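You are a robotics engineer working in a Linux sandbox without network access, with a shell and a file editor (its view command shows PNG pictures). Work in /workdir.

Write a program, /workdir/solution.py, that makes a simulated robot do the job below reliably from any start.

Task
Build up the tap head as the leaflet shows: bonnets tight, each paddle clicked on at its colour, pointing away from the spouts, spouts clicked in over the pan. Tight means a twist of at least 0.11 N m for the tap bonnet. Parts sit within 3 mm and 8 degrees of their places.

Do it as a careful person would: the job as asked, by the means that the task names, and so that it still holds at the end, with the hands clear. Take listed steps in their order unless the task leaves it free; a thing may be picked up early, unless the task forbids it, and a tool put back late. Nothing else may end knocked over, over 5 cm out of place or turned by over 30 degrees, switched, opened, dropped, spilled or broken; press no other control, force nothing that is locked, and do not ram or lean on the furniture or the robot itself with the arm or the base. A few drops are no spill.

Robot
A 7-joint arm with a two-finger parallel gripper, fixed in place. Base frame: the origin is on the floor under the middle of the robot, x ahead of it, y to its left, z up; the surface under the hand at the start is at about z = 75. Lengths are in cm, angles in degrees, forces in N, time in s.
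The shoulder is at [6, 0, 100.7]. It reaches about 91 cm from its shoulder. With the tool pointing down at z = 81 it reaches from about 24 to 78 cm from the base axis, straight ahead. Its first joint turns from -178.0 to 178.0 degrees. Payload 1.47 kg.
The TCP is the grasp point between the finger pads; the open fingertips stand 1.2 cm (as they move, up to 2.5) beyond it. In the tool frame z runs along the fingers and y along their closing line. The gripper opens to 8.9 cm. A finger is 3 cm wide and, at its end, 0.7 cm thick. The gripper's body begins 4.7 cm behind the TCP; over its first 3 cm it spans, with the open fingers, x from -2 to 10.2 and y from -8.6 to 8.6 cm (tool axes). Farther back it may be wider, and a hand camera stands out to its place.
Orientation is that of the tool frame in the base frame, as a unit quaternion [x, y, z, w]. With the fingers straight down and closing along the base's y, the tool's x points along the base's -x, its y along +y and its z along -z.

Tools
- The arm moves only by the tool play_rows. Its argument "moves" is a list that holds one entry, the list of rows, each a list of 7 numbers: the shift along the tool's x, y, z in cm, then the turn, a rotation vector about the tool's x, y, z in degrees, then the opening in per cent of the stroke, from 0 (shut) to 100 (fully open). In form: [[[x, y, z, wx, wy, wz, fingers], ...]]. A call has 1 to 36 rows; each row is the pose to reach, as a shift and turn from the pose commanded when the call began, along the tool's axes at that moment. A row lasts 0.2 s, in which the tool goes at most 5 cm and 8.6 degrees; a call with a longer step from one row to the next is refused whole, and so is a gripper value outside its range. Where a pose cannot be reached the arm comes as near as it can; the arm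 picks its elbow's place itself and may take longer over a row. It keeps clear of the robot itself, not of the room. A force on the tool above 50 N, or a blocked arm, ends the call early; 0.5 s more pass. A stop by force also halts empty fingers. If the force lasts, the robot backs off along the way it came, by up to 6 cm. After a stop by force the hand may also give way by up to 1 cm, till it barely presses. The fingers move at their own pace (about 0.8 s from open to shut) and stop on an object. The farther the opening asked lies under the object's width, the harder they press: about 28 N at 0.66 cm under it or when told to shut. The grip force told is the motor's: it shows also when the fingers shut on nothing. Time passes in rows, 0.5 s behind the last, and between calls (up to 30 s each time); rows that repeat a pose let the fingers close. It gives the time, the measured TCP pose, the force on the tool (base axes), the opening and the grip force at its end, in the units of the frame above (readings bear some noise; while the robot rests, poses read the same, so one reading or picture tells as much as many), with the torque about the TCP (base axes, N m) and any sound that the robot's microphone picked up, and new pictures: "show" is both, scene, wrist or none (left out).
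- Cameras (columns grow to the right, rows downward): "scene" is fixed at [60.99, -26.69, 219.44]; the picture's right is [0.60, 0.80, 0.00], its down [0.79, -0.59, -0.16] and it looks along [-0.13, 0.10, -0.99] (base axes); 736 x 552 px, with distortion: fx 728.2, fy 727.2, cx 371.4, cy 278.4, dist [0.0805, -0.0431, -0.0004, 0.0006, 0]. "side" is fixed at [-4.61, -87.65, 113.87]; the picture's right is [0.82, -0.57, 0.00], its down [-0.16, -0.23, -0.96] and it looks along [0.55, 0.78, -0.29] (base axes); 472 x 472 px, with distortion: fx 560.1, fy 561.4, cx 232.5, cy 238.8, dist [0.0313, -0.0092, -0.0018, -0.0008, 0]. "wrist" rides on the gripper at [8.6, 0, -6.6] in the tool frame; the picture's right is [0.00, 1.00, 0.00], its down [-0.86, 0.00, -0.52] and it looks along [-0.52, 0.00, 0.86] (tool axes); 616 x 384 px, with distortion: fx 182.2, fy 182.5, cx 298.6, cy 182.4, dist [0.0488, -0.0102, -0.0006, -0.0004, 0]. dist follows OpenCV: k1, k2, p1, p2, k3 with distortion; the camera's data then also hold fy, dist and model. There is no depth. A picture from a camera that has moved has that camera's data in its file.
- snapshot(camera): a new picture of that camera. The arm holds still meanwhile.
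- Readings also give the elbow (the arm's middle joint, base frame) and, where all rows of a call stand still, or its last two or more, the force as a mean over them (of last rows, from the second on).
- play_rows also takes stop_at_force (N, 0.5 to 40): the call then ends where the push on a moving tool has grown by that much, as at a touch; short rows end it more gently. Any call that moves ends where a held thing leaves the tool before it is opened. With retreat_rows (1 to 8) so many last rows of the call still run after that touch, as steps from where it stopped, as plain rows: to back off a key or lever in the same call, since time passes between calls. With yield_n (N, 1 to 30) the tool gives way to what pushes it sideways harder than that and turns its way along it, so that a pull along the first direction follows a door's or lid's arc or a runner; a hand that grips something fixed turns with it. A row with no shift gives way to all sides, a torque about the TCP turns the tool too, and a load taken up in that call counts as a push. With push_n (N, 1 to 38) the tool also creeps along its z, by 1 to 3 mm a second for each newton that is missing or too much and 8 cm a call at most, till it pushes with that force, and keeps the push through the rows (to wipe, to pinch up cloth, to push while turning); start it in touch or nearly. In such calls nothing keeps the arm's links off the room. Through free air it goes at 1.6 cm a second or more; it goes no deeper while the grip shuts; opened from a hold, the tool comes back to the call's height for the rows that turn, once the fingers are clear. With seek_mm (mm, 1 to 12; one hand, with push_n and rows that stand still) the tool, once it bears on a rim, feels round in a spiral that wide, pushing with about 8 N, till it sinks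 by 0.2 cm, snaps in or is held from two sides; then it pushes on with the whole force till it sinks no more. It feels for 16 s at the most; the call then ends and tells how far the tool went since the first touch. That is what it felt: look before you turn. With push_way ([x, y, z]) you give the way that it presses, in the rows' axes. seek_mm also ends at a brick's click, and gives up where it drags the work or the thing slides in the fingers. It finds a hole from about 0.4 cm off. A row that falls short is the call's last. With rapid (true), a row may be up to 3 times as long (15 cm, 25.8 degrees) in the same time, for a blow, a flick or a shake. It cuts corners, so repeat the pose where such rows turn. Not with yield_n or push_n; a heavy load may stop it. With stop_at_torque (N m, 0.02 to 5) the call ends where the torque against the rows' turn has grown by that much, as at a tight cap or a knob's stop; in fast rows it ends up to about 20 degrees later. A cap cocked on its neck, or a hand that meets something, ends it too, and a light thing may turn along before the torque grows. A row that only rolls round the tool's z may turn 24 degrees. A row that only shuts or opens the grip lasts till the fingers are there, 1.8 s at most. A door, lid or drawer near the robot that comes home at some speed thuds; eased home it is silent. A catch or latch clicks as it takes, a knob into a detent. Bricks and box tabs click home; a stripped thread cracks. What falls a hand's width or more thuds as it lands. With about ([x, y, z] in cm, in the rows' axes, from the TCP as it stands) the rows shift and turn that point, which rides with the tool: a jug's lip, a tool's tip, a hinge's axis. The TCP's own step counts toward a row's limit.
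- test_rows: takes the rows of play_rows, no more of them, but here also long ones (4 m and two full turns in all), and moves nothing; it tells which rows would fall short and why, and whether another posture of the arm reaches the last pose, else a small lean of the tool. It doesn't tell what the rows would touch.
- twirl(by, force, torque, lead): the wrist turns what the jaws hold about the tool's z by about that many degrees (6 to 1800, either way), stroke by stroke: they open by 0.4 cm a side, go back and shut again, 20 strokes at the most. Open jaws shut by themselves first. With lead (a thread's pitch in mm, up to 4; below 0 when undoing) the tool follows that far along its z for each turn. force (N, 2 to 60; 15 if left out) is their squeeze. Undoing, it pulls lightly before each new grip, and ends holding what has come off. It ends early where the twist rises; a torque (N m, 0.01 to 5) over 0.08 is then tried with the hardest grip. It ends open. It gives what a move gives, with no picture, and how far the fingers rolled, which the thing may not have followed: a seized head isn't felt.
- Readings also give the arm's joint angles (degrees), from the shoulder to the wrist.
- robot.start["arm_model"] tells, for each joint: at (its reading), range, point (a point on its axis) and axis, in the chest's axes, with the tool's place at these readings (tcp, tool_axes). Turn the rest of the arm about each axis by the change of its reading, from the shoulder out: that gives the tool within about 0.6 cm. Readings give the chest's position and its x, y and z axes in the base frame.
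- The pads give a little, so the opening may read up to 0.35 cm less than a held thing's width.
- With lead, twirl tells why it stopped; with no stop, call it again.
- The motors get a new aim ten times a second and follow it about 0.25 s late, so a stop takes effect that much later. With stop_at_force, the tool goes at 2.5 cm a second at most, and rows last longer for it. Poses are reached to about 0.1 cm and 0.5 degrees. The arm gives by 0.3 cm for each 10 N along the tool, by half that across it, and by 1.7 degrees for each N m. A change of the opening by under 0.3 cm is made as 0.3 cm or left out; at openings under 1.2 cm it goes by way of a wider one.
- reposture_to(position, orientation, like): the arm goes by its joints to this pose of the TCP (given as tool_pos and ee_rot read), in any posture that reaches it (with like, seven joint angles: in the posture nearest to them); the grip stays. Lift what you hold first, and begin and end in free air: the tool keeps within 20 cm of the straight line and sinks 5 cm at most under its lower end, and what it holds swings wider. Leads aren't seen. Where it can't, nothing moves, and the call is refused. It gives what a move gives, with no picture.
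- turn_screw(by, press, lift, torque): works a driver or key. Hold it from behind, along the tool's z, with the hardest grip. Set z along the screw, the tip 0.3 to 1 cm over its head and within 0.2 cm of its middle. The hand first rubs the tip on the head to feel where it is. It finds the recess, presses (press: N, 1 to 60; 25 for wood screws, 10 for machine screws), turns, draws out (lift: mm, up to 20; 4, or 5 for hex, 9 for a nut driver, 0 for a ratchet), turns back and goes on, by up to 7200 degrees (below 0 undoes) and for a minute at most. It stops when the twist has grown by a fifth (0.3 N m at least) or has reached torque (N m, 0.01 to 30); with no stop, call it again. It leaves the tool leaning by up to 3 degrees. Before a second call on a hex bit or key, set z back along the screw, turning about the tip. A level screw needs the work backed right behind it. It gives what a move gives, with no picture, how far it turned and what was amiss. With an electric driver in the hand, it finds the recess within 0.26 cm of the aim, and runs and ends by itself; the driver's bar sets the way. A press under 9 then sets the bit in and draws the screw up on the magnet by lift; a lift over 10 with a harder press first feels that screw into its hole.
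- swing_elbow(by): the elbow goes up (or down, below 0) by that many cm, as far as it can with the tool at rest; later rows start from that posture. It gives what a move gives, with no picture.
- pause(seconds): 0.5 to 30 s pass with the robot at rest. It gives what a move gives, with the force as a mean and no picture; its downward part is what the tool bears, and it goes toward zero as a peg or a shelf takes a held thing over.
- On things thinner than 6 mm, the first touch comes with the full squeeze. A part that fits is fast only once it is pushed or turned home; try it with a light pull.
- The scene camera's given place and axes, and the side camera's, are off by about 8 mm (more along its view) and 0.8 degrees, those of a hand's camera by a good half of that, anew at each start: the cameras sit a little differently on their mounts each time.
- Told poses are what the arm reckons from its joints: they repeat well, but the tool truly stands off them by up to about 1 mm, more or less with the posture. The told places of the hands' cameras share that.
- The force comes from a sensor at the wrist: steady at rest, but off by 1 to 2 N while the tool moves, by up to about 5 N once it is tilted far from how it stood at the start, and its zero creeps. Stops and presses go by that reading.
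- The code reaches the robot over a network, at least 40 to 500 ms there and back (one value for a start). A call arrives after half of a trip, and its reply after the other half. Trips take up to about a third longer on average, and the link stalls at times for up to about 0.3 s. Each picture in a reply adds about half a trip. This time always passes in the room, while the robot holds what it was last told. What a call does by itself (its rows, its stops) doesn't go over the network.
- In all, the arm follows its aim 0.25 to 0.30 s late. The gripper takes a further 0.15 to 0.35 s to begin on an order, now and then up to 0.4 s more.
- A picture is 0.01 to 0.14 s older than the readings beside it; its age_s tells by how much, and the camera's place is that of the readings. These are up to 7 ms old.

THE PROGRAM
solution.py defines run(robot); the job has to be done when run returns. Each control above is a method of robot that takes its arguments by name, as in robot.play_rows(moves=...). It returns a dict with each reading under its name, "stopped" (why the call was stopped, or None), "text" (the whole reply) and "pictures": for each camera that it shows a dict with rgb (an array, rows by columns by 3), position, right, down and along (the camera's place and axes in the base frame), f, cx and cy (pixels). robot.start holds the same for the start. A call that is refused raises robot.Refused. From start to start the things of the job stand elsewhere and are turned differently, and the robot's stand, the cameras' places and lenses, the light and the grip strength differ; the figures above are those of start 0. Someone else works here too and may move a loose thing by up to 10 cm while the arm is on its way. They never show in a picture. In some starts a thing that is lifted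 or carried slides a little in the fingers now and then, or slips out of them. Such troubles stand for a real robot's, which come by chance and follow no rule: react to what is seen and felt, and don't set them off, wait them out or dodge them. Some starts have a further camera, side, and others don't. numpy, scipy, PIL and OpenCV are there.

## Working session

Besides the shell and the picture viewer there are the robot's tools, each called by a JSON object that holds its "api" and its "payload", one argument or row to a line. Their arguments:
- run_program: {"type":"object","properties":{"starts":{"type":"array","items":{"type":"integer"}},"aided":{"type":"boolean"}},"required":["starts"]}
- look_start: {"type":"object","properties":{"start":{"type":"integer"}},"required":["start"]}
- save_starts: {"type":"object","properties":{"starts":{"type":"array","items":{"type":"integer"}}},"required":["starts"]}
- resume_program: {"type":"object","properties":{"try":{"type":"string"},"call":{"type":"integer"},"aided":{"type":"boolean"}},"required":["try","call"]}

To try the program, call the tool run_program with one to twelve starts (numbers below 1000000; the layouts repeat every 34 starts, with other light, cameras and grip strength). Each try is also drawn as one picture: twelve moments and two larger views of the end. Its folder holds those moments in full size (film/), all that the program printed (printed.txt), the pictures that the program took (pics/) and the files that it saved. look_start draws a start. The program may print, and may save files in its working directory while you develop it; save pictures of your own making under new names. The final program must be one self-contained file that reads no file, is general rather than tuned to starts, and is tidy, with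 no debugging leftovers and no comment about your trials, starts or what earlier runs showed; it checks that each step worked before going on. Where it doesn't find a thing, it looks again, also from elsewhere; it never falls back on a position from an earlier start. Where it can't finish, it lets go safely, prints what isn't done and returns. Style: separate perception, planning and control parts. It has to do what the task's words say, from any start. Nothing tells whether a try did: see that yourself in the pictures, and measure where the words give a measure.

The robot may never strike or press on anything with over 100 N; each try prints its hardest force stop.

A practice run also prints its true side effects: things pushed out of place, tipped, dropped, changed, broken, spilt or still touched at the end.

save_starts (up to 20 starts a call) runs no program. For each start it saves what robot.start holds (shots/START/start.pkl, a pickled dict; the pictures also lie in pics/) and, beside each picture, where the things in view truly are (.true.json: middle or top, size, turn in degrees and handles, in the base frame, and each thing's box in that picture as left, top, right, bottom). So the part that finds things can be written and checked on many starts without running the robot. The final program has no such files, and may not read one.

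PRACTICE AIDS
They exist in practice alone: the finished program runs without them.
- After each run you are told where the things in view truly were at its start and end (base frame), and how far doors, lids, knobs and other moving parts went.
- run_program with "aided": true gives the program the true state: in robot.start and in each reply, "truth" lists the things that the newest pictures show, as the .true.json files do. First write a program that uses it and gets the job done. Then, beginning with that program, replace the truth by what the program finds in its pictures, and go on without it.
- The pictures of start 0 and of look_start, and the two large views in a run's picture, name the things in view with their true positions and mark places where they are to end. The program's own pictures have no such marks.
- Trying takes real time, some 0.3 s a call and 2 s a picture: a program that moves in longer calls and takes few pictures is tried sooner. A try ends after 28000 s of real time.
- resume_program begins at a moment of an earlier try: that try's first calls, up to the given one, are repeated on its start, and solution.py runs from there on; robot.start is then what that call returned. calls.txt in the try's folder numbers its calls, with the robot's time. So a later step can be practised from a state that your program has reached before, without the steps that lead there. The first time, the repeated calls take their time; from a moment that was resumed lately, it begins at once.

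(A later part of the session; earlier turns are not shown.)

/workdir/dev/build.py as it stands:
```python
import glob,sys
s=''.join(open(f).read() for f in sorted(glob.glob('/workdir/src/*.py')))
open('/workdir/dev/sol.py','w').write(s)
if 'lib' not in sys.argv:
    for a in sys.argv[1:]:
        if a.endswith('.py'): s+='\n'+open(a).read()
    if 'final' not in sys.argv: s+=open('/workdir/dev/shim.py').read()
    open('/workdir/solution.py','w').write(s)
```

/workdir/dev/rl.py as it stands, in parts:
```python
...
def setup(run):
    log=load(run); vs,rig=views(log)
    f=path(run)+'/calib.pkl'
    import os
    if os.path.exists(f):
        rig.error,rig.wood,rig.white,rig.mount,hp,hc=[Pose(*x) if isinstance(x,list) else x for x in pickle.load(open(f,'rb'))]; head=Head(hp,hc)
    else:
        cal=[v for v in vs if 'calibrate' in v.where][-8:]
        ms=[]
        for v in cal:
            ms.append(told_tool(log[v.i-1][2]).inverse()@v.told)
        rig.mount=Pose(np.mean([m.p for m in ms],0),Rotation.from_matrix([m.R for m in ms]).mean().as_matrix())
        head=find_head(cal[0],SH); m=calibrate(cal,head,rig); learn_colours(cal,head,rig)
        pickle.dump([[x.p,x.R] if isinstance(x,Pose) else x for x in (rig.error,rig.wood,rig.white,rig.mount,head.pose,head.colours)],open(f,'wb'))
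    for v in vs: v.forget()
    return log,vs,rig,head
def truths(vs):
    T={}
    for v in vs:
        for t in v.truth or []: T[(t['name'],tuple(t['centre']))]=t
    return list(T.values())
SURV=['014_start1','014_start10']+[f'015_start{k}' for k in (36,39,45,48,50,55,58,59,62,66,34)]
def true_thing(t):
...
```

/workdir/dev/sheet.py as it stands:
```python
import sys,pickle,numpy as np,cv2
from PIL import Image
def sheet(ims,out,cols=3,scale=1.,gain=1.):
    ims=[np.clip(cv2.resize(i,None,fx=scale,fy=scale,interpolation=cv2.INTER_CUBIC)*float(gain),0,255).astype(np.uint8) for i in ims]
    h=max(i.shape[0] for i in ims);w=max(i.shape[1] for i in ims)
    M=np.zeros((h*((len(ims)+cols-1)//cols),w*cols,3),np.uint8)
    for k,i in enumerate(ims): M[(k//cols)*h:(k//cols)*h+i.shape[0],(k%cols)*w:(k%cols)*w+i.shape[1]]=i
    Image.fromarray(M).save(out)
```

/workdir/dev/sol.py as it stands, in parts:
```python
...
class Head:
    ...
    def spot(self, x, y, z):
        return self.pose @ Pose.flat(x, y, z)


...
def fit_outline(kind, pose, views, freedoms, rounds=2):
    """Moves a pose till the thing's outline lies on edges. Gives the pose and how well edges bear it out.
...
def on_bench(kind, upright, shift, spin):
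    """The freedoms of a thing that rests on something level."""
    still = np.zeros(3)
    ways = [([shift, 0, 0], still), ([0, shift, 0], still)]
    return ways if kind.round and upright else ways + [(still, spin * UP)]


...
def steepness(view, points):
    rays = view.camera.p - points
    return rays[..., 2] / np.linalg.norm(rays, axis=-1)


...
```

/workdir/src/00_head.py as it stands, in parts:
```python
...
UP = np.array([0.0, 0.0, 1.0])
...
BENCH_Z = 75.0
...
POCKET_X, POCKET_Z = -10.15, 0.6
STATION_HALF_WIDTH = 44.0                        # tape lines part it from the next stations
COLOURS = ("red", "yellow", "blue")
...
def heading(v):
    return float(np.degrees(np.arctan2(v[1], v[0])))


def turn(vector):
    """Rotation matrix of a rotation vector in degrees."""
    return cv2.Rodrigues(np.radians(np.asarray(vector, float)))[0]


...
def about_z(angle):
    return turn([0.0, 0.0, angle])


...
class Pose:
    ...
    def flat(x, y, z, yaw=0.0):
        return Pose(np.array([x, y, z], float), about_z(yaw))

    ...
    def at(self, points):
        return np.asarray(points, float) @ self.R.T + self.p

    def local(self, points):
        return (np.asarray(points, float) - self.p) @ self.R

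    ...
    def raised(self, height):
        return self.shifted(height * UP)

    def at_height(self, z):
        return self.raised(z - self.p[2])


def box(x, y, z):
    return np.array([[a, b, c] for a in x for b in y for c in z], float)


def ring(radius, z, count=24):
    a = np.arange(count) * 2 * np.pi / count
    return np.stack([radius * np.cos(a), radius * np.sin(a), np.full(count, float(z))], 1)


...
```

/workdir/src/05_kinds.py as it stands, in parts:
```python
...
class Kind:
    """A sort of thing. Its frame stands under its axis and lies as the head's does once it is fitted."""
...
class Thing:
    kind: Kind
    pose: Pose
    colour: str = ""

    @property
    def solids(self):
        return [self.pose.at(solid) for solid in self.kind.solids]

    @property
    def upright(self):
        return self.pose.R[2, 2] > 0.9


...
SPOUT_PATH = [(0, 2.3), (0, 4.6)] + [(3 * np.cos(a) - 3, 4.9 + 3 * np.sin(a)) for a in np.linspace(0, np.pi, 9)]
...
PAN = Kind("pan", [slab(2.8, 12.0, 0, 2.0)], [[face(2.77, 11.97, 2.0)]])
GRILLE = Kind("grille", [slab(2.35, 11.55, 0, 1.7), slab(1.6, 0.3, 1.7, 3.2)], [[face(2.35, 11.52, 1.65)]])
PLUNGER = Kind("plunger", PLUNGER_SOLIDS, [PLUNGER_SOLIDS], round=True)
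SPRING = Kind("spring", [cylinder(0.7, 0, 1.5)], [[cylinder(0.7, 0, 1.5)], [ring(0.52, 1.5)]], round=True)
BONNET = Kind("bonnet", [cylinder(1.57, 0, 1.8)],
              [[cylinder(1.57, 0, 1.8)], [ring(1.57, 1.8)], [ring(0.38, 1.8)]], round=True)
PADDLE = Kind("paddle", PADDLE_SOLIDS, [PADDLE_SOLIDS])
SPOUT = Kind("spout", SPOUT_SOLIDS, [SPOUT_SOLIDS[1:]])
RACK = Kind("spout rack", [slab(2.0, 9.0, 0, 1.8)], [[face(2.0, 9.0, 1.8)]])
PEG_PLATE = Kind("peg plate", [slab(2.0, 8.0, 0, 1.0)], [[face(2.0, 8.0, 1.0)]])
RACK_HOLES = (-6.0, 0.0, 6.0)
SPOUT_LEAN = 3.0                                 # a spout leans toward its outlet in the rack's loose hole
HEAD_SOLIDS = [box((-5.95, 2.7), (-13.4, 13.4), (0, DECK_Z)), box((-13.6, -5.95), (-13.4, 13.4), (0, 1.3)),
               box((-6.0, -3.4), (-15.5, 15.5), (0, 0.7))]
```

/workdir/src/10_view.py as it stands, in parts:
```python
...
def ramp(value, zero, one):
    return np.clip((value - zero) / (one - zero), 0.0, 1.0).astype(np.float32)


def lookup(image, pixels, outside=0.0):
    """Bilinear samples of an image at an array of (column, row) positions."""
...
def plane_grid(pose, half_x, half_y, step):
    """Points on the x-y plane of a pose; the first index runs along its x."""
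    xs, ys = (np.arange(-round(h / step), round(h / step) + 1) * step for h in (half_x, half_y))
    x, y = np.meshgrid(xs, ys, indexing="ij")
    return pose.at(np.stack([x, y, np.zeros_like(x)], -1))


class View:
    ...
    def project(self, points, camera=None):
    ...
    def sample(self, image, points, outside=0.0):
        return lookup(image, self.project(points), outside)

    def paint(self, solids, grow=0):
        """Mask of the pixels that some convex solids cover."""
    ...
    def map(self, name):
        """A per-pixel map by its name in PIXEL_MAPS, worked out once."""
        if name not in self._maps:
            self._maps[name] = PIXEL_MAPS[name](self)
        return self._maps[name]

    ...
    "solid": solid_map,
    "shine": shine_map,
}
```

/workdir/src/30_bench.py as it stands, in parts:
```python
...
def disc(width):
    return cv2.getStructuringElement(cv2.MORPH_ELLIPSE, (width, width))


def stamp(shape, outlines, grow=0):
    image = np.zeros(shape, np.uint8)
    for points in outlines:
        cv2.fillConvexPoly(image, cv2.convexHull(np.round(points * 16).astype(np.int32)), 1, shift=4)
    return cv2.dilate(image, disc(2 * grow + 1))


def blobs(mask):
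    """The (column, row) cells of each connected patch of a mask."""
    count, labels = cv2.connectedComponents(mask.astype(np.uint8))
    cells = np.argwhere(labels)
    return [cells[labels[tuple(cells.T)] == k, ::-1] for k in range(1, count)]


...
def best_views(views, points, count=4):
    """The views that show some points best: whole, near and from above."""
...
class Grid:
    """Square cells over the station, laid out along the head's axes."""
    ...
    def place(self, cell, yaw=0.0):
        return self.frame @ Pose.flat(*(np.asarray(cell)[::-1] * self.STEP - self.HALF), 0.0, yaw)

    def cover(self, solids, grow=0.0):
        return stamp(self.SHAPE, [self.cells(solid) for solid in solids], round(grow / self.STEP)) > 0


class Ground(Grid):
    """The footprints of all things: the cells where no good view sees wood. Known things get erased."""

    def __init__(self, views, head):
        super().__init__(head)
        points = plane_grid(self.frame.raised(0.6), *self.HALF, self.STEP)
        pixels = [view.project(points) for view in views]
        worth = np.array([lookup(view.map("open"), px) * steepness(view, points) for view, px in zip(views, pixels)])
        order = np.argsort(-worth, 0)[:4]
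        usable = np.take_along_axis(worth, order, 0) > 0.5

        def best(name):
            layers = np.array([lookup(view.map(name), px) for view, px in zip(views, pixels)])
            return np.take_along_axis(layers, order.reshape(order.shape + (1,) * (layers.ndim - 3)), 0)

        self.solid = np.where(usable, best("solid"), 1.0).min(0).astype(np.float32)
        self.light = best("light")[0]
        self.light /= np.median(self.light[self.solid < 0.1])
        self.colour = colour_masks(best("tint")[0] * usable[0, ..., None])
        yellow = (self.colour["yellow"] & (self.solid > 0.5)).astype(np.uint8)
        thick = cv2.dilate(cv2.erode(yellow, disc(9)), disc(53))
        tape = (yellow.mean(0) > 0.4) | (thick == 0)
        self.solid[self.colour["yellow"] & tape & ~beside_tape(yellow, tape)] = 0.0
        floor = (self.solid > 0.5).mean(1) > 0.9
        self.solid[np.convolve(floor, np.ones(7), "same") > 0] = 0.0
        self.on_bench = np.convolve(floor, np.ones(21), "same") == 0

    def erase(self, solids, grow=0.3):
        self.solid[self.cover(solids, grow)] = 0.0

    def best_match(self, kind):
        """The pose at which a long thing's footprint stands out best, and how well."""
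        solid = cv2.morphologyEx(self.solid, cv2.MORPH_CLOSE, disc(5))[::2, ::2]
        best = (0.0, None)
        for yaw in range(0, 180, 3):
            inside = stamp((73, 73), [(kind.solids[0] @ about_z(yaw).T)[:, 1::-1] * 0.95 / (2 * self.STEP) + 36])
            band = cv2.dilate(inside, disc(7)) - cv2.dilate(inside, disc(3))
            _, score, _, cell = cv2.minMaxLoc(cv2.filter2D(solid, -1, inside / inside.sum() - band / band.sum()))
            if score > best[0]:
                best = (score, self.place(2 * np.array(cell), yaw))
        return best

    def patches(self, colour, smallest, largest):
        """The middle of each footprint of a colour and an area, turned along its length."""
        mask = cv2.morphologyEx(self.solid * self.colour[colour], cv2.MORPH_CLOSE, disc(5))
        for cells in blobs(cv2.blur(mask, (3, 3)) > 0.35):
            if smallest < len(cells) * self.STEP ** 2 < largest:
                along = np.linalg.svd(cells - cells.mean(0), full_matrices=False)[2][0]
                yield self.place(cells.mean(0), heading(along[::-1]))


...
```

```bash
cd /workdir; cat > /tmp/a.py <<'E'
from rl import *
ims=[]
for run in ('014_start10','015_start48','015_start55','015_start45','015_start50','015_start34'):
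    log,vs,rig,head=setup(run); sv=[v for v in vs if 'survey' in v.where or 'calibrate' in v.where]
    P=plane_grid(head.spot(-7,8,1.5),12,24,0.1)
    w=np.array([v.sample(v.map('open'),P)*steepness(v,P) for v in sv]); o=np.argsort(-w,0)[:4]
    tk=lambda f: np.take_along_axis(np.array([v.sample(f(v),P) for v in sv]),o,0)
    sh=tk(lambda v:v.map('shine')); li=tk(lambda v:v.map('light')/v.map('level'))
    for m in (li.mean(0)*150,sh.mean(0)*900,np.sort(sh,0)[1]*900): ims.append(np.repeat(m[::-1,::-1,None],3,2))
sheet(ims,'v/a.png',3,1.1)
E
dev/py /tmp/a.py
```

```text
(no output)
```

View /workdir/v/a.png

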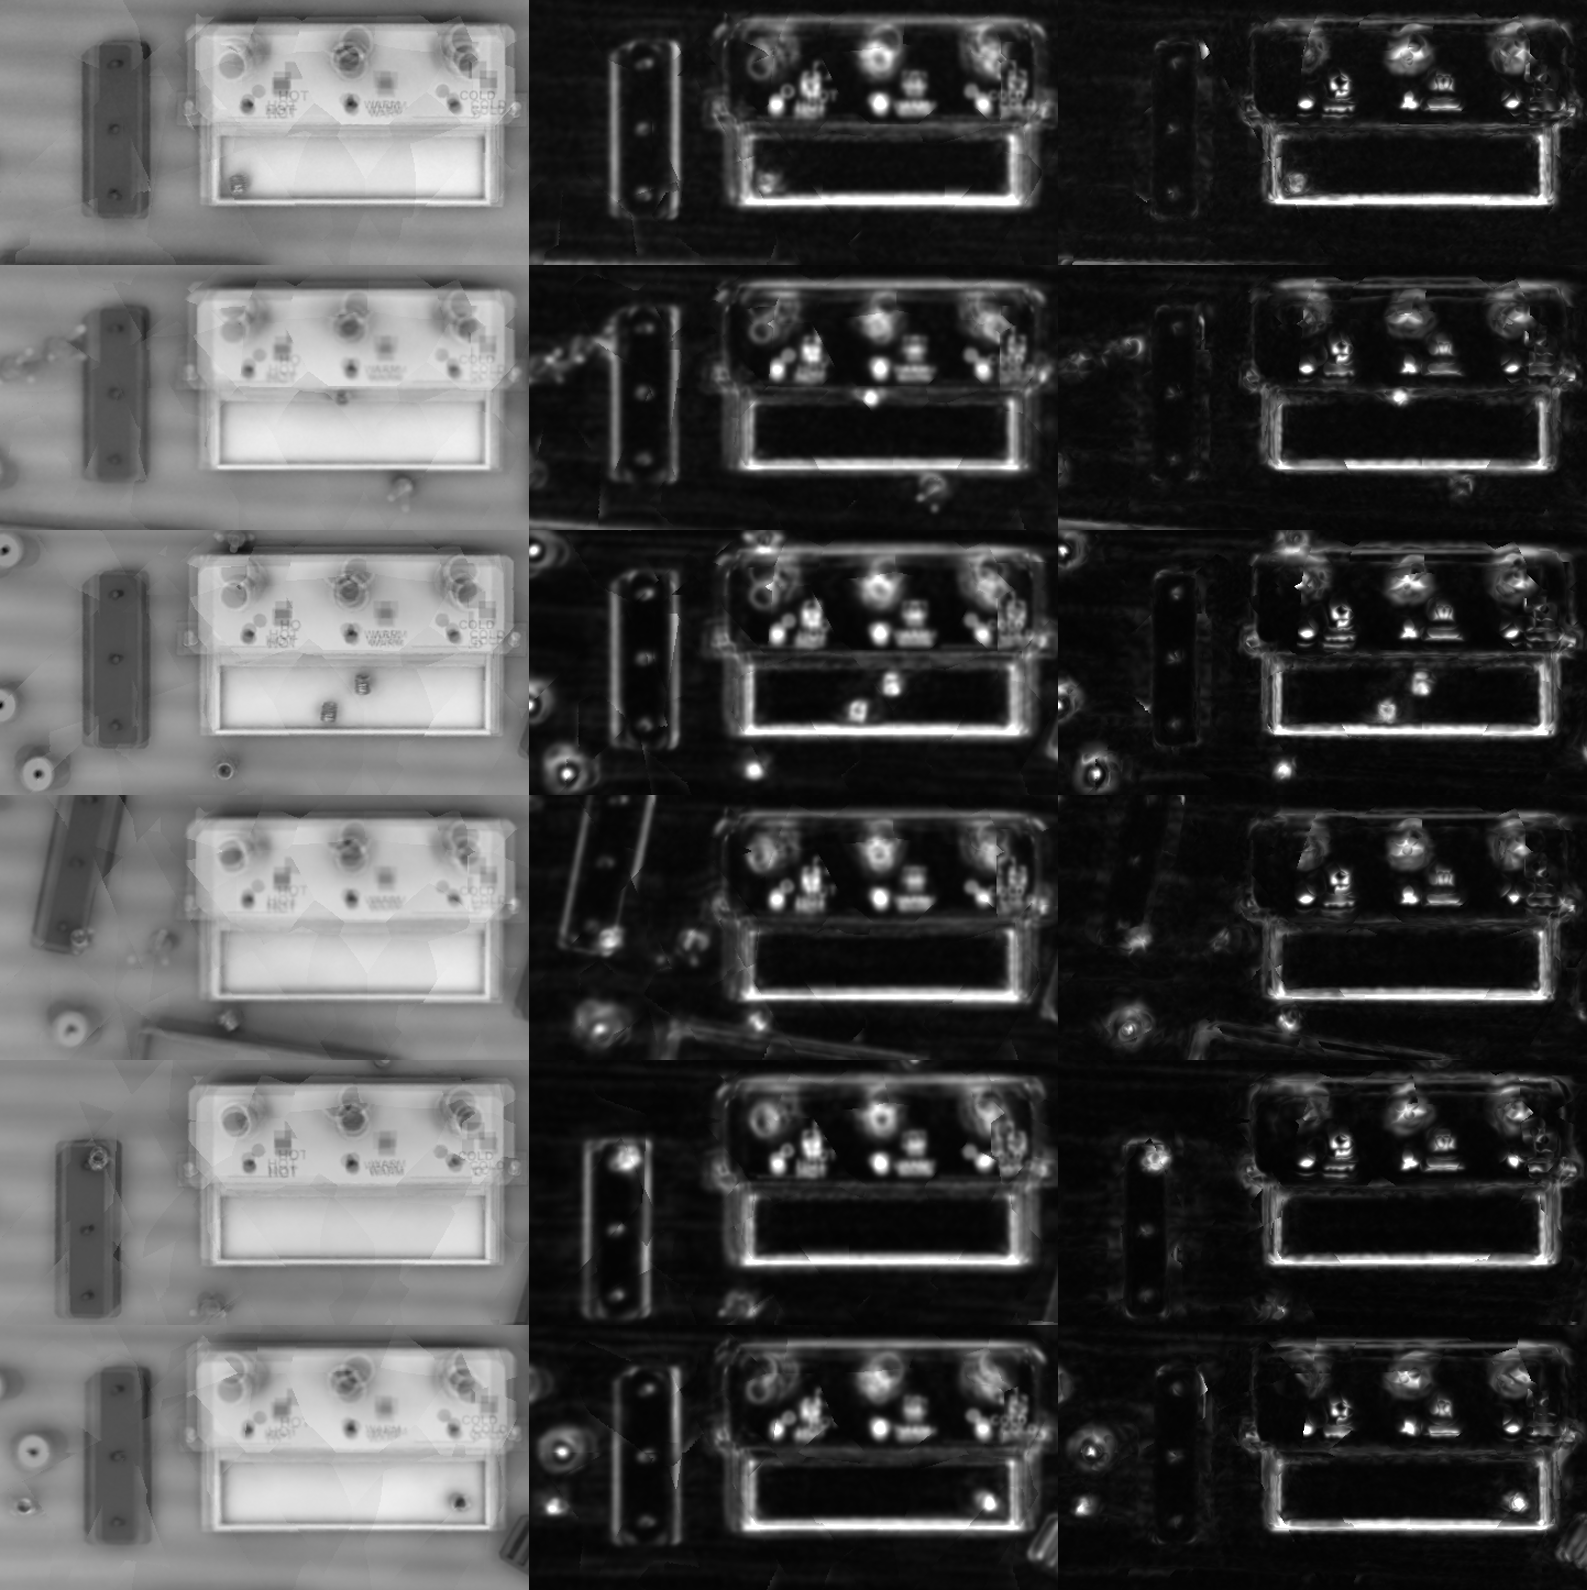

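```bash
cd /workdir; python - <<'E'
p='/workdir/src/30_bench.py'; s=open(p).read()
a=s.index('class Ground(Grid)')
s=s[:a]+'''class Ground(Grid):
    """The footprints of all things: the cells where no good view sees wood. What is explained gets erased."""

    def __init__(self, views, head):
        super().__init__(head)
        self.views = views
        points = plane_grid(self.frame.raised(0.8), *self.HALF, self.STEP)
        self.pixels = [view.project(points).astype(np.float32) for view in views]
        worth = np.array([lookup(view.map("open"), pixels) * steepness(view, points)
                          for view, pixels in zip(views, self.pixels)])
        self.order = np.argsort(-worth, 0)[:4]
        self.usable = np.take_along_axis(worth, self.order, 0) > 0.5
        self.explained = [np.zeros(view.rgb.shape[:2], np.uint8) for view in views]

        self.solid = np.where(self.usable, self.layers("solid"), 1.0).min(0).astype(np.float32)
        self.dark = np.where(self.usable, self.layers("dark"), 1.0).min(0).astype(np.float32)
        shine = np.where(self.usable, self.layers("shine"), np.nan)
        self.shine = np.nan_to_num(np.sort(shine, 0)[1]).astype(np.float32)
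        self.colour = colour_masks(self.layers("tint")[0] * self.usable[0, ..., None])
        floor = (self.solid > 0.5).mean(1) > 0.9
        self.bench = np.convolve(floor, np.ones(7), "same")[:, None] == 0
        self.solid *= self.bench * ~tape_cells(self.colour["yellow"] & (self.solid > 0.3))

    def layers(self, name, images=None):
        """A pixel map as each cell's best views show it."""
        images = images or [view.map(name) for view in self.views]
        layers = np.array([lookup(image, pixels) for image, pixels in zip(images, self.pixels)])
        return np.take_along_axis(layers, self.order.reshape(self.order.shape + (1,) * (layers.ndim - 3)), 0)

    def erase(self, solids):
        for view, explained in zip(self.views, self.explained):
            explained |= view.paint(solids, 2)
        hidden = (self.layers(None, self.explained) > 0) | ~self.usable
        self.solid[hidden.all(0) & self.usable[0] | self.cover(solids, 0.3)] = 0.0

    def best_match(self, kind, evidence):
        """The pose at which a long thing's footprint stands out best, and how well."""
        evidence = cv2.morphologyEx(evidence, cv2.MORPH_CLOSE, disc(5))[::2, ::2]
        best = (0.0, None)
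        for yaw in range(0, 180, 3):
            inside = stamp((73, 73), [(kind.solids[0] @ about_z(yaw).T)[:, 1::-1] * 0.95 / (2 * self.STEP) + 36])
            band = cv2.dilate(inside, disc(7)) - cv2.dilate(inside, disc(3))
            _, score, _, cell = cv2.minMaxLoc(cv2.filter2D(evidence, -1, inside / inside.sum() - band / band.sum()))
            if score > best[0]:
                best = (score, self.place(2 * np.array(cell), yaw))
        return best

    def patches(self, colour, smallest, largest):
        """The middle of each footprint of a colour and an area, turned along its length."""
        mask = cv2.morphologyEx(self.solid * self.colour[colour], cv2.MORPH_CLOSE, disc(5))
        found = []
        for cells in blobs(cv2.blur(mask, (3, 3)) > 0.35):
            if smallest < len(cells) * self.STEP ** 2 < largest:
                along = np.linalg.svd(cells - cells.mean(0), full_matrices=False)[2][0]
                found.append(self.place(cells.mean(0), heading(along[::-1])))
        return found

    def glints(self, barred):
        """(strength, place) of small spots that shine like chrome, outside of some barred cells."""
        lines = np.maximum(*(cv2.morphologyEx(self.shine, cv2.MORPH_OPEN, np.ones(shape, np.uint8))
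                             for shape in ((1, 17), (17, 1))))
        spots = cv2.GaussianBlur(self.shine - lines, (0, 0), 2.2)
        peaks = (spots == cv2.dilate(spots, disc(13))) & (spots > 0.03) & self.bench & ~barred
        return [(float(spots[row, column]), self.place((column, row))) for row, column in np.argwhere(peaks)]


def tape_cells(yellow):
    """The cells of long yellow lines, but for those on which something yellow lies."""
    yellow = yellow.astype(np.uint8)
    lines = cv2.dilate((yellow.mean(0, keepdims=True) > 0.35).astype(np.uint8), np.ones((1, 3), np.uint8))
    beside = cv2.morphologyEx(yellow * (1 - lines), cv2.MORPH_OPEN, np.ones((3, 2), np.uint8))
    return (yellow * lines * (1 - cv2.dilate(beside, np.ones((1, 21), np.uint8)))) > 0


def colour_masks(tint):
    u, v = np.moveaxis(tint, -1, 0)
    return {"red": v > 1.5, "orange": (v > 0.25) & (v <= 1.5), "yellow": (u > 1.2) & (v < -0.1),
            "blue": u < -0.9, "grey": (u > -0.9) & (u < 1.2) & (np.abs(v) <= 0.25)}


def settle(kind, guesses, views, shift=0.5, spin=8.0):
    """The thing at the best of some guessed poses, after fitting."""
    best = Thing(kind, guesses[0])
    for guess in guesses:
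        thing = Thing(kind, guess)
        seen = best_views(views, np.vstack(thing.solids)[::3])
        if seen:
            thing.pose, thing.support = fit_outline(kind, guess, seen, on_bench(kind, thing.upright, shift, spin))
            best = max(best, thing, key=lambda t: t.support)
    return best


def find_leaflet(ground):
    """The leaflet, in slices: it leans back at 60 degrees from its front edge."""
    solid = cv2.morphologyEx((ground.solid > 0.5).astype(np.uint8), cv2.MORPH_OPEN, np.ones((25, 25), np.uint8))
    columns = np.abs(np.arange(Grid.SHAPE[1]) * Grid.STEP - Grid.HALF[1]) < STATION_HALF_WIDTH - 2
    cells = max(blobs(solid * columns * (np.arange(Grid.SHAPE[0]) > Grid.SHAPE[0] // 2)[:, None]), key=len, default=[])
    if len(cells) * Grid.STEP ** 2 < 300:
        return []
    front = np.array([(c, cells[cells[:, 0] == c, 1].min()) for c in np.unique(cells[:, 0])])
    dy, dx, *middle = cv2.fitLine(front[10:-10].astype(np.float32), cv2.DIST_WELSCH, 0, 0.01, 0.01).ravel()
    edge = ground.place(middle, heading([dx * np.sign(dy), abs(dy)]) - 90)
    spread = edge.local([ground.place(cell).p for cell in front])
    sides = spread[np.abs(spread[:, 0]) < 2, 1]
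    slices = [box((x, 22.0), (sides.min() - 0.2, sides.max() + 0.2), (0, 1.75 * (x + 0.6))) for x in np.arange(0, 15, 0.5)]
    return [Thing(Kind("leaflet", slices, []), edge)]


def find_long_things(ground, wanted):
    """The pan and the grille, if they are still loose, and the two dark holders."""
    things = []
    for kinds in ((PAN,), (RACK, PEG_PLATE), (RACK, PEG_PLATE), (GRILLE,)):
        kinds = [kind for kind in kinds if kind in wanted and kind not in [thing.kind for thing in things]]
        if kinds:
            evidence = {PAN: ground.solid * (1 - ground.dark), GRILLE: np.maximum(ground.solid, ground.dark * ground.bench)}
            score, guess = ground.best_match(kinds[0], evidence.get(kinds[0], ground.solid))
            thing = max((settle(kind, [guess], ground.views, 0.8, 3.0) for kind in kinds), key=lambda t: t.support)
            if score > 0.5 and thing.support > 0.25:
                things.append(thing)
                ground.erase(thing.solids)
                ground.dark[ground.cover(thing.solids, 1.0)] = 0.0
    return things


def find_spouts(rack, views):
    """The spouts that stand in a rack."""
    found = []
    arch = np.array([[x, 0, z] for x, z in SPOUT_PATH[3:-1]])
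    for hole in RACK_HOLES:
        guesses = [rack.pose @ Pose.flat(0, hole, 0.1, yaw) @ Pose(np.zeros(3), turn([0, -SPOUT_LEAN, 0]))
                   for yaw in range(0, 360, 10)]
        seen = best_views(views, guesses[0].p + ring(4, 7, 8), 6)
        shine = [np.mean([view.sample(view.map("shine"), pose.at(arch)) for view in seen]) for pose in guesses]
        pose, support = fit_outline(SPOUT, guesses[int(np.argmax(shine))], seen, [(np.zeros(3), 8 * UP)])
        if support > 0.22:
            found.append(Thing(SPOUT, pose, support=support))
    return found


def floor_height(point, head, things):
    """The level that a small part at some place must be resting on."""
    x, y, _ = head.pose.local(point)
    if abs(x - POCKET_X) < 3.0 and abs(y) < 12.1:
        return BENCH_Z + POCKET_Z
    solids = [(head.pose, solid) for solid in HEAD_SOLIDS]
    solids += [(thing.pose, thing.kind.solids[0]) for thing in things if thing.kind in (PEG_PLATE, RACK)]
    return max([pose.p[2] + solid[:, 2].max() for pose, solid in solids
                if (solid.min(0) < pose.local(point))[:2].all() and (pose.local(point) < solid.max(0))[:2].all()],
               default=BENCH_Z)


def take_stock(views, head, fitted):
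    """All things in and near the station, and the footprints of what is unknown."""
    ground = Ground(views, head)
    ground.erase([head.pose.at(solid) for solid in HEAD_SOLIDS] + [s for thing in fitted for s in thing.solids])
    things = find_leaflet(ground)
    ground.erase([solid for thing in things for solid in thing.solids[::6]])
    things += find_long_things(ground, {PAN, GRILLE, RACK, PEG_PLATE} - {thing.kind for thing in fitted})
    things += [spout for rack in things if rack.kind is RACK for spout in find_spouts(rack, views)]

    def near_station(pose):
        return abs(head.pose.local(pose.p)[1]) < STATION_HALF_WIDTH + 10

    def keep(thing, least, colour=""):
        if thing.support > least:
            things.append(replace(thing, colour=colour))
            ground.erase(thing.solids)

    for colour in COLOURS:
        for spot in filter(near_station, ground.patches(colour, 2.0, 20.0)):
            guesses = [spot @ Pose.flat(0, 0, 0, yaw) @ Pose.flat(-1.7, 0, 0) for yaw in (0, 180)]
            keep(settle(PADDLE, guesses, views, 0.8, 15.0), 0.45, colour)
    for spot in filter(near_station, ground.patches("orange", 0.4, 4.0)):
        keep(settle(PLUNGER, [spot], views), 0.33)
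    for spot in filter(near_station, ground.patches("grey", 4.0, 12.0)):
        keep(settle(BONNET, [spot], views), 0.4)
    barred = [solid for thing in things + fitted if thing.kind is not PEG_PLATE for solid in thing.solids]
    for strength, spot in ground.glints(ground.cover(barred + [head.pose.at(HEAD_SOLIDS[0])], 0.3)):
        if near_station(spot):
            spring = settle(SPRING, [spot.at_height(floor_height(spot.p, head, things))], views)
            spring.note = (strength, spring.support, cv2.blur(ground.solid, (5, 5))[tuple(np.round(ground.cells(spot.p)[::-1]).astype(int))])
            things.append(spring)
    return things, ground
'''
open(p,'w').write(s)
p='/workdir/src/10_view.py'; s=open(p).read()
s=s.replace('''    "shine": shine_map,
''','''    "shine": shine_map,
    "dark": lambda view: ramp(cv2.GaussianBlur(view.map("light"), (0, 0), 2.0) / view.map("level"), 0.7, 0.55),
''')
open(p,'w').write(s)
p='/workdir/src/05_kinds.py'; s=open(p).read()
s=s.replace('''    colour: str = ""
''','''    colour: str = ""
    support: float = 0.0                         # how well pictures bear its pose out, 0 to 1
''')
open(p,'w').write(s)
E
python dev/build.py lib
cat > /tmp/a.py <<'E'
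from rl import *
import time
for run in SURV:
    log,vs,rig,head=setup(run); sv=[v for v in vs if 'survey' in v.where or 'calibrate' in v.where]
    T=[true_thing(t) for t in truths(vs)]
    mid=lambda t: np.vstack(t.solids).mean(0)[:2]
    t0=time.time(); things,g=take_stock(sv,head,[]); out=[]
    for t in T:
        d=min([np.linalg.norm(mid(t)-mid(h)) for h in things if h.kind is t.kind],default=99)
        if d>.35: out.append(f"MISS {t.kind.name} {d:.1f}")
    for h in things:
        d=min([np.linalg.norm(mid(t)-mid(h)) for t in T if h.kind is t.kind],default=99)
        loc=head.pose.local(h.pose.p)[:2].round().astype(int).tolist()
        if h.kind is SPRING: out.append(('T' if d<1 else f'f{loc}')+' %.2f %.2f %.1f'%h.note)
        elif d>1 and h.kind not in(SPOUT,RACK,PEG_PLATE) and h.kind.name!='leaflet': out.append(f"FALSE {h.kind.name} {loc} {h.support:.2f}")
    print(run[4:],f"{time.time()-t0:.1f}s",''.join(h.kind.name[:2]+' ' for h in things if h.kind in(SPOUT,RACK,PEG_PLATE)),' | '.join(out))
E
dev/py /tmp/a.py
```

```text
start1 4.0s sp pe sp sp sp  f[-24, 33] 0.04 0.21 0.0 | T 0.19 0.53 1.0 | f[-15, 49] 0.06 0.17 1.0 | f[-13, -12] 0.05 0.28 0.0 | f[-13, 12] 0.05 0.29 0.0 | f[-12, -51] 0.13 0.19 0.9 | f[-12, -34] 0.06 0.33 0.0 | f[-12, 23] 0.05 0.16 0.0 | f[-11, 13] 0.04 0.18 0.0 | f[-10, 53] 0.20 0.22 1.0 | f[-9, 52] 0.18 0.45 1.0 | f[-9, 49] 0.09 0.39 0.8 | T 0.16 0.51 0.9 | f[-8, 12] 0.04 0.18 0.0 | f[-7, 21] 0.03 0.17 0.0 | f[-5, -14] 0.09 0.23 0.0 | f[-5, 15] 0.07 0.21 0.0 | f[-4, 40] 0.03 0.22 0.0 | f[-2, -52] 0.16 0.19 1.0 | f[1, 23] 0.04 0.18 0.0 | f[1, -50] 0.04 0.16 0.2 | f[4, 50] 0.19 0.37 1.0 | f[7, 49] 0.03 0.15 0.1 | T 0.19 0.54 1.0 | f[29, -34] 0.06 0.19 0.0 | f[31, 10] 0.04 0.19 0.0
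start10 3.7s sp pe sp sp sp  f[-21, 46] 0.05 0.24 0.1 | f[-15, 49] 0.05 0.14 1.0 | f[-14, 20] 0.03 0.21 0.0 | f[-13, -51] 0.15 0.32 0.9 | f[-13, 12] 0.05 0.26 0.0 | f[-13, -12] 0.04 0.29 0.0 | f[-13, 21] 0.03 0.20 0.0 | T 0.06 0.22 0.0 | f[-10, 53] 0.20 0.25 1.0 | f[-10, 50] 0.19 0.42 1.0 | f[-10, 35] 0.04 0.27 0.0 | f[-8, -24] 0.04 0.23 0.0 | f[-7, -12] 0.03 0.20 0.0 | f[-6, 21] 0.04 0.16 0.0 | f[-7, -51] 0.04 0.17 0.2 | f[-5, 15] 0.06 0.21 0.0 | f[-5, -14] 0.11 0.23 0.0 | f[-3, -49] 0.05 0.12 0.5 | f[-2, -52] 0.15 0.16 1.0 | f[0, 22] 0.03 0.21 0.0 | f[1, 19] 0.08 0.17 0.0 | f[1, 23] 0.04 0.16 0.0 | f[2, -51] 0.04 0.14 0.4 | f[4, 50] 0.19 0.35 1.0 | T 0.22 0.53 1.0 | T 0.14 0.52 0.7 | f[21, -32] 0.04 0.15 0.0 | f[23, -35] 0.04 0.12 0.0 | f[25, -33] 0.08 0.11 0.0 | f[26, 18] 0.07 0.14 0.0
start36 4.1s sp pe sp sp sp  T 0.14 0.48 0.8 | f[-15, 49] 0.06 0.12 1.0 | f[-13, -12] 0.06 0.23 0.0 | f[-13, 12] 0.06 0.25 0.0 | f[-13, -51] 0.14 0.27 0.9 | f[-13, 21] 0.04 0.21 0.0 | f[-12, 24] 0.03 0.15 0.0 | f[-11, -42] 0.07 0.25 0.0 | f[-10, 53] 0.20 0.17 1.0 | f[-9, 52] 0.19 0.43 1.0 | f[-9, 49] 0.08 0.34 0.7 | f[-7, 21] 0.03 0.14 0.0 | f[-7, 13] 0.03 0.21 0.0 | f[-7, -53] 0.05 0.17 0.9 | T 0.14 0.48 0.9 | f[-5, -14] 0.09 0.22 0.0 | f[-5, 15] 0.06 0.19 0.0 | f[-4, -49] 0.06 0.11 0.4 | f[-3, -51] 0.15 0.14 0.8 | f[0, 22] 0.04 0.17 0.0 | f[1, 20] 0.05 0.18 0.0 | f[1, 24] 0.04 0.09 0.0 | f[1, -29] 0.03 0.19 0.0 | f[1, -50] 0.04 0.13 0.4 | f[3, -54] 0.03 0.15 0.2 | f[3, -41] 0.04 0.27 0.0 | f[4, 50] 0.15 0.30 0.9 | T 0.20 0.59 0.7 | f[24, -28] 0.06 0.13 0.0 | f[23, -26] 0.07 0.10 0.0 | f[25, 22] 0.05 0.14 0.0 | f[26, -27] 0.08 0.15 0.0 | f[27, -31] 0.07 0.11 0.0 | f[27, -24] 0.10 0.15 0.0 | f[27, -21] 0.09 0.12 0.0 | f[29, -29] 0.05 0.11 0.0 | f[30, -30] 0.05 0.11 0.0 | f[30, -32] 0.05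 0.19 0.0
start39 4.1s sp pe sp sp sp  MISS plunger 0.4 | f[-29, -28] 0.03 0.28 0.0 | f[-22, 47] 0.06 0.32 0.6 | f[-14, 49] 0.08 0.13 1.0 | f[-14, 20] 0.03 0.18 0.0 | f[-13, -51] 0.13 0.31 0.8 | f[-13, -12] 0.06 0.24 0.0 | f[-13, 12] 0.04 0.25 0.0 | f[-13, 22] 0.03 0.16 0.0 | f[-10, 50] 0.19 0.36 1.0 | f[-10, 53] 0.22 0.18 1.0 | T 0.17 0.48 0.7 | f[-7, -53] 0.03 0.16 0.0 | f[-7, -22] 0.04 0.24 0.0 | f[-7, 22] 0.04 0.11 0.0 | f[-7, -50] 0.03 0.17 0.3 | f[-5, -14] 0.09 0.24 0.0 | f[-5, 14] 0.06 0.18 0.0 | f[-3, -38] 0.04 0.33 0.0 | f[-3, -51] 0.14 0.15 0.8 | f[-1, -38] 0.04 0.32 0.0 | f[1, 19] 0.04 0.17 0.0 | f[0, -40] 0.10 0.30 0.0 | f[1, 24] 0.03 0.12 0.0 | f[2, -51] 0.03 0.13 0.1 | f[3, -53] 0.03 0.17 0.1 | f[4, 50] 0.16 0.30 0.9 | f[7, 54] 0.22 0.30 1.0 | f[9, 52] 0.04 0.12 1.0 | T 0.19 0.49 0.8 | T 0.18 0.50 0.9 | f[15, 42] 0.04 0.26 0.0 | f[21, 34] 0.03 0.11 0.0 | f[28, -20] 0.03 0.12 0.0
start45 4.1s sp pe sp sp sp  T 0.10 0.26 1.0 | f[-15, 49] 0.05 0.10 1.0 | f[-13, 12] 0.05 0.23 0.0 | f[-13, -50] 0.11 0.24 0.7 | f[-13, -12] 0.03 0.23 0.0 | T 0.12 0.47 0.7 | f[-10, 53] 0.17 0.18 1.0 | f[-10, 50] 0.18 0.39 1.0 | f[-9, -33] 0.03 0.24 0.0 | T 0.10 0.40 0.0 | f[-8, 29] 0.03 0.13 0.0 | f[-8, -12] 0.03 0.16 0.0 | f[-5, -15] 0.11 0.20 0.0 | f[-5, 15] 0.05 0.16 0.0 | f[-4, -50] 0.07 0.11 0.4 | f[-2, -52] 0.16 0.14 1.0 | f[1, -50] 0.04 0.12 0.2 | f[3, 53] 0.03 0.15 0.2 | f[4, 50] 0.18 0.28 0.8 | f[5, 24] 0.03 0.15 0.0 | f[4, 34] 0.05 0.29 0.0 | f[18, -26] 0.03 0.26 0.0 | f[30, -13] 0.07 0.14 0.0
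start48 4.0s sp pe sp sp sp  f[-23, 47] 0.04 0.29 0.5 | f[-17, 47] 0.04 0.13 0.6 | f[-15, 49] 0.07 0.13 1.0 | f[-14, 20] 0.04 0.20 0.0 | f[-13, -12] 0.07 0.25 0.0 | f[-13, 12] 0.06 0.23 0.0 | f[-13, -51] 0.13 0.25 0.8 | f[-13, 22] 0.03 0.16 0.0 | f[-10, 53] 0.25 0.17 1.0 | f[-10, 50] 0.17 0.34 1.0 | f[-9, 49] 0.07 0.34 0.9 | T 0.15 0.28 0.0 | f[-6, 22] 0.04 0.10 0.0 | f[-5, 14] 0.07 0.20 0.0 | f[-5, -14] 0.09 0.21 0.0 | f[-2, -52] 0.17 0.17 0.9 | f[0, 20] 0.04 0.16 0.0 | f[1, 24] 0.03 0.10 0.0 | f[2, -51] 0.03 0.13 0.2 | f[3, -54] 0.03 0.16 0.1 | f[3, -11] 0.03 0.16 0.0 | f[4, 50] 0.15 0.29 1.0 | f[7, 54] 0.24 0.25 1.0 | T 0.15 0.42 0.9 | f[9, 53] 0.03 0.10 1.0 | T 0.16 0.47 0.9 | f[21, -34] 0.04 0.11 0.0 | f[28, 15] 0.03 0.16 0.0
start50 4.4s sp pe sp sp sp  FALSE plunger [-8, 49] 0.38 | f[-29, -2] 0.05 0.18 0.0 | f[-22, 37] 0.04 0.24 0.0 | f[-18, 23] 0.04 0.21 0.0 | f[-18, 26] 0.04 0.13 0.0 | f[-17, 24] 0.03 0.18 0.0 | f[-15, 49] 0.08 0.13 1.0 | f[-13, -12] 0.07 0.24 0.0 | f[-13, 12] 0.05 0.24 0.0 | f[-12, -51] 0.14 0.27 0.9 | f[-11, 24] 0.04 0.14 0.0 | f[-10, 50] 0.15 0.36 1.0 | f[-10, 53] 0.25 0.17 1.0 | f[-6, -54] 0.05 0.13 0.7 | f[-6, -52] 0.04 0.18 0.4 | f[-5, 15] 0.07 0.18 0.0 | f[-5, -14] 0.10 0.22 0.0 | T 0.14 0.48 0.0 | f[-3, 25] 0.05 0.19 0.0 | f[-2, -52] 0.15 0.13 0.9 | f[2, -51] 0.04 0.13 0.2 | f[3, -54] 0.04 0.16 0.0 | f[4, 50] 0.18 0.29 0.9 | T 0.19 0.51 1.0 | T 0.11 0.51 0.7 | f[15, -38] 0.07 0.30 0.0 | f[25, -32] 0.04 0.12 0.0 | f[26, 19] 0.04 0.11 0.0 | f[27, -33] 0.03 0.13 0.0 | f[28, -30] 0.05 0.07 0.0 | f[31, -23] 0.06 0.09 0.0 | f[32, -27] 0.03 0.07 0.0
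start55 3.9s sp pe sp sp sp  f[-23, 47] 0.03 0.30 0.3 | f[-18, -38] 0.03 0.29 0.0 | T 0.20 0.51 0.9 | f[-15, 49] 0.09 0.12 1.0 | f[-14, 20] 0.03 0.21 0.0 | f[-14, 23] 0.04 0.17 0.0 | f[-13, 12] 0.06 0.24 0.0 | f[-13, -12] 0.07 0.28 0.0 | f[-13, -51] 0.14 0.31 0.9 | f[-13, 22] 0.04 0.12 0.0 | T 0.11 0.28 0.0 | f[-11, 24] 0.03 0.16 0.0 | f[-10, 53] 0.26 0.16 1.0 | f[-10, 50] 0.16 0.35 0.9 | T 0.15 0.25 0.0 | f[-7, -51] 0.04 0.15 0.1 | f[-6, 22] 0.04 0.10 0.0 | f[-5, -36] 0.03 0.30 0.0 | f[-5, -14] 0.10 0.21 0.0 | f[-5, 15] 0.08 0.19 0.0 | f[-2, -52] 0.15 0.15 1.0 | f[0, 21] 0.05 0.18 0.0 | f[1, 24] 0.05 0.10 0.0 | f[2, -51] 0.04 0.13 0.2 | f[3, -54] 0.05 0.17 0.2 | f[4, 50] 0.18 0.32 0.9 | f[6, 54] 0.23 0.32 1.0 | f[10, 50] 0.03 0.13 0.6 | f[19, 31] 0.07 0.22 0.0 | f[19, 30] 0.07 0.20 0.0 | f[26, -19] 0.06 0.18 0.0 | f[27, -26] 0.04 0.13 0.0 | f[28, -25] 0.08 0.08 0.0 | f[28, -22] 0.09 0.12 0.0 | f[30, -29] 0.04 0.15 0.0 | f[31, -30] 0.03 0.12 0.0
start58 4.0s sp pe sp sp sp  MISS spring 0.4 | f[-23, 47] 0.04 0.28 0.6 | T 0.21 0.47 0.9 | f[-15, 49] 0.07 0.12 1.0 | T 0.08 0.31 0.6 | f[-14, -33] 0.04 0.26 0.0 | f[-14, 40] 0.04 0.17 0.0 | f[-13, -51] 0.13 0.27 0.9 | f[-13, -12] 0.07 0.23 0.0 | f[-13, 12] 0.05 0.24 0.0 | f[-13, 22] 0.03 0.14 0.0 | f[-10, 53] 0.21 0.19 1.0 | f[-10, 50] 0.19 0.36 1.0 | f[-8, 12] 0.04 0.13 0.0 | f[-7, 21] 0.03 0.14 0.0 | f[-7, -51] 0.04 0.15 0.1 | f[-6, 14] 0.06 0.19 0.0 | f[-5, -15] 0.08 0.21 0.0 | f[-5, 47] 0.12 0.20 0.0 | f[-2, -52] 0.16 0.15 0.8 | f[-1, 25] 0.06 0.24 0.0 | f[0, 22] 0.04 0.17 0.0 | f[1, 19] 0.06 0.17 0.0 | f[2, -51] 0.04 0.12 0.2 | f[4, 50] 0.16 0.29 0.9 | T 0.13 0.43 1.0 | f[7, 54] 0.22 0.28 1.0 | f[9, 52] 0.04 0.10 1.0 | f[14, -34] 0.06 0.38 0.0 | f[21, -35] 0.03 0.13 0.0 | f[26, -36] 0.07 0.07 0.0 | f[28, 16] 0.03 0.15 0.0
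start59 3.8s sp pe sp sp sp  f[-23, 47] 0.04 0.27 0.6 | f[-15, 49] 0.07 0.12 1.0 | f[-13, -12] 0.07 0.22 0.0 | f[-13, 12] 0.05 0.24 0.0 | f[-13, -51] 0.13 0.32 0.8 | f[-10, 53] 0.22 0.20 1.0 | f[-10, 50] 0.18 0.37 1.0 | T 0.15 0.51 1.0 | f[-7, 12] 0.04 0.13 0.0 | f[-7, 13] 0.04 0.19 0.0 | f[-7, -51] 0.04 0.16 0.2 | f[-5, -15] 0.09 0.21 0.0 | f[-5, 14] 0.06 0.16 0.0 | f[-5, 21] 0.04 0.10 0.0 | f[-4, 19] 0.04 0.14 0.0 | f[-3, -24] 0.06 0.28 0.0 | f[-2, -52] 0.17 0.15 0.8 | f[2, -50] 0.03 0.13 0.2 | f[3, 19] 0.04 0.13 0.0 | f[4, 50] 0.16 0.28 1.0 | f[5, 30] 0.04 0.19 0.0 | f[6, -43] 0.03 0.28 0.0 | f[7, 54] 0.23 0.28 1.0 | f[7, -20] 0.04 0.20 0.0 | f[7, 8] 0.04 0.31 0.0 | T 0.15 0.38 0.0 | f[10, 53] 0.04 0.11 1.0 | T 0.16 0.46 1.0 | f[10, 21] 0.05 0.16 0.0 | f[22, -31] 0.03 0.12 0.0 | f[24, -33] 0.03 0.13 0.0 | f[26, -35] 0.05 0.14 0.0 | f[26, 18] 0.03 0.08 0.0
start62 4.0s sp pe sp sp sp  f[-22, 46] 0.05 0.19 0.0 | f[-15, 49] 0.04 0.13 1.0 | f[-14, 23] 0.04 0.18 0.0 | f[-13, -12] 0.06 0.25 0.0 | f[-13, 12] 0.06 0.26 0.0 | f[-12, -51] 0.15 0.29 0.9 | f[-13, 21] 0.03 0.22 0.0 | f[-10, 53] 0.18 0.21 1.0 | f[-10, 50] 0.22 0.39 1.0 | T 0.07 0.31 1.0 | f[-7, -53] 0.05 0.19 0.8 | f[-7, 21] 0.03 0.18 0.0 | T 0.18 0.52 0.8 | f[-6, -50] 0.04 0.16 0.4 | f[-4, -15] 0.10 0.24 0.0 | f[-3, -50] 0.05 0.15 0.4 | f[-2, -52] 0.16 0.19 0.6 | f[1, 20] 0.05 0.22 0.0 | f[3, -54] 0.04 0.17 0.0 | f[4, 50] 0.14 0.28 0.9 | f[5, 43] 0.10 0.38 0.6 | T 0.19 0.51 1.0 | f[22, -36] 0.05 0.16 0.0 | f[23, -32] 0.06 0.13 0.0 | f[25, -33] 0.04 0.13 0.0 | f[27, -30] 0.04 0.11 0.0 | f[27, -35] 0.04 0.10 0.0 | f[30, -28] 0.08 0.23 0.0
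start66 4.1s sp pe sp sp sp  f[-23, 47] 0.04 0.30 0.5 | f[-15, 49] 0.06 0.12 0.9 | f[-14, 20] 0.04 0.20 0.0 | f[-13, 12] 0.05 0.23 0.0 | f[-13, -12] 0.07 0.22 0.0 | f[-13, -51] 0.15 0.26 0.7 | f[-13, 21] 0.04 0.15 0.0 | f[-10, 53] 0.21 0.18 1.0 | f[-9, 51] 0.17 0.45 1.0 | f[-7, 13] 0.04 0.19 0.0 | f[-7, 21] 0.04 0.13 0.0 | f[-7, -13] 0.05 0.20 0.0 | f[-7, -51] 0.03 0.15 0.1 | f[-5, 14] 0.06 0.14 0.0 | f[-5, -14] 0.09 0.22 0.0 | f[-4, -50] 0.07 0.12 0.4 | f[-2, -52] 0.15 0.14 1.0 | f[0, 21] 0.04 0.18 0.0 | f[1, 24] 0.03 0.11 0.0 | f[1, -41] 0.03 0.40 0.0 | f[1, 20] 0.05 0.20 0.0 | f[2, -51] 0.04 0.14 0.3 | f[3, -11] 0.07 0.16 0.0 | T 0.15 0.39 1.0 | f[4, 47] 0.10 0.13 0.0 | T 0.16 0.48 0.9 | f[4, 50] 0.19 0.31 0.9 | f[7, 54] 0.22 0.28 1.0 | f[9, 51] 0.04 0.10 1.0 | f[10, 50] 0.05 0.10 0.7 | T 0.13 0.47 0.7 | f[24, -27] 0.07 0.12 0.0 | f[27, -28] 0.07 0.19 0.0 | f[27, -25] 0.13 0.10 0.0 | f[28, -31] 0.08 0.09 0.0 | f[28, -20] 0.06 0.08 0.0 | f[28, -35] 0.03 0.18 0.0 | f[30, 2] 0.15 0.11 0.0 | f[31, 4] 0.17 0.17 0.0 | f[32, 6] 0.10 0.10 0.0 | f[31, 10] 0.08 0.10 0.0
start34 3.8s sp pe sp sp sp  f[-23, 47] 0.05 0.28 0.5 | f[-15, 49] 0.07 0.12 1.0 | f[-14, 23] 0.03 0.18 0.0 | f[-13, 12] 0.06 0.21 0.0 | f[-13, -12] 0.04 0.23 0.0 | f[-13, -51] 0.13 0.26 0.8 | f[-13, 21] 0.04 0.16 0.0 | T 0.14 0.51 0.9 | T 0.13 0.31 0.0 | f[-10, 53] 0.20 0.21 1.0 | f[-10, 50] 0.17 0.38 1.0 | f[-7, 21] 0.04 0.12 0.0 | f[-6, -50] 0.04 0.14 0.3 | f[-5, 15] 0.07 0.17 0.0 | f[-5, -15] 0.10 0.19 0.0 | f[-2, -51] 0.18 0.13 1.0 | f[0, 21] 0.03 0.17 0.0 | f[0, 19] 0.08 0.18 0.0 | f[0, 32] 0.03 0.17 0.0 | f[0, 23] 0.04 0.16 0.0 | f[2, -51] 0.04 0.13 0.3 | f[4, -10] 0.05 0.14 0.0 | f[4, 50] 0.18 0.30 1.0 | f[6, 54] 0.23 0.27 1.0 | f[7, 38] 0.10 0.20 0.0 | T 0.17 0.46 1.0 | f[8, -21] 0.04 0.28 0.0 | f[9, 53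] 0.04 0.09 1.0 | f[9, 22] 0.03 0.14 0.0 | f[24, 23] 0.04 0.09 0.0 | f[24, -24] 0.04 0.10 0.0
```

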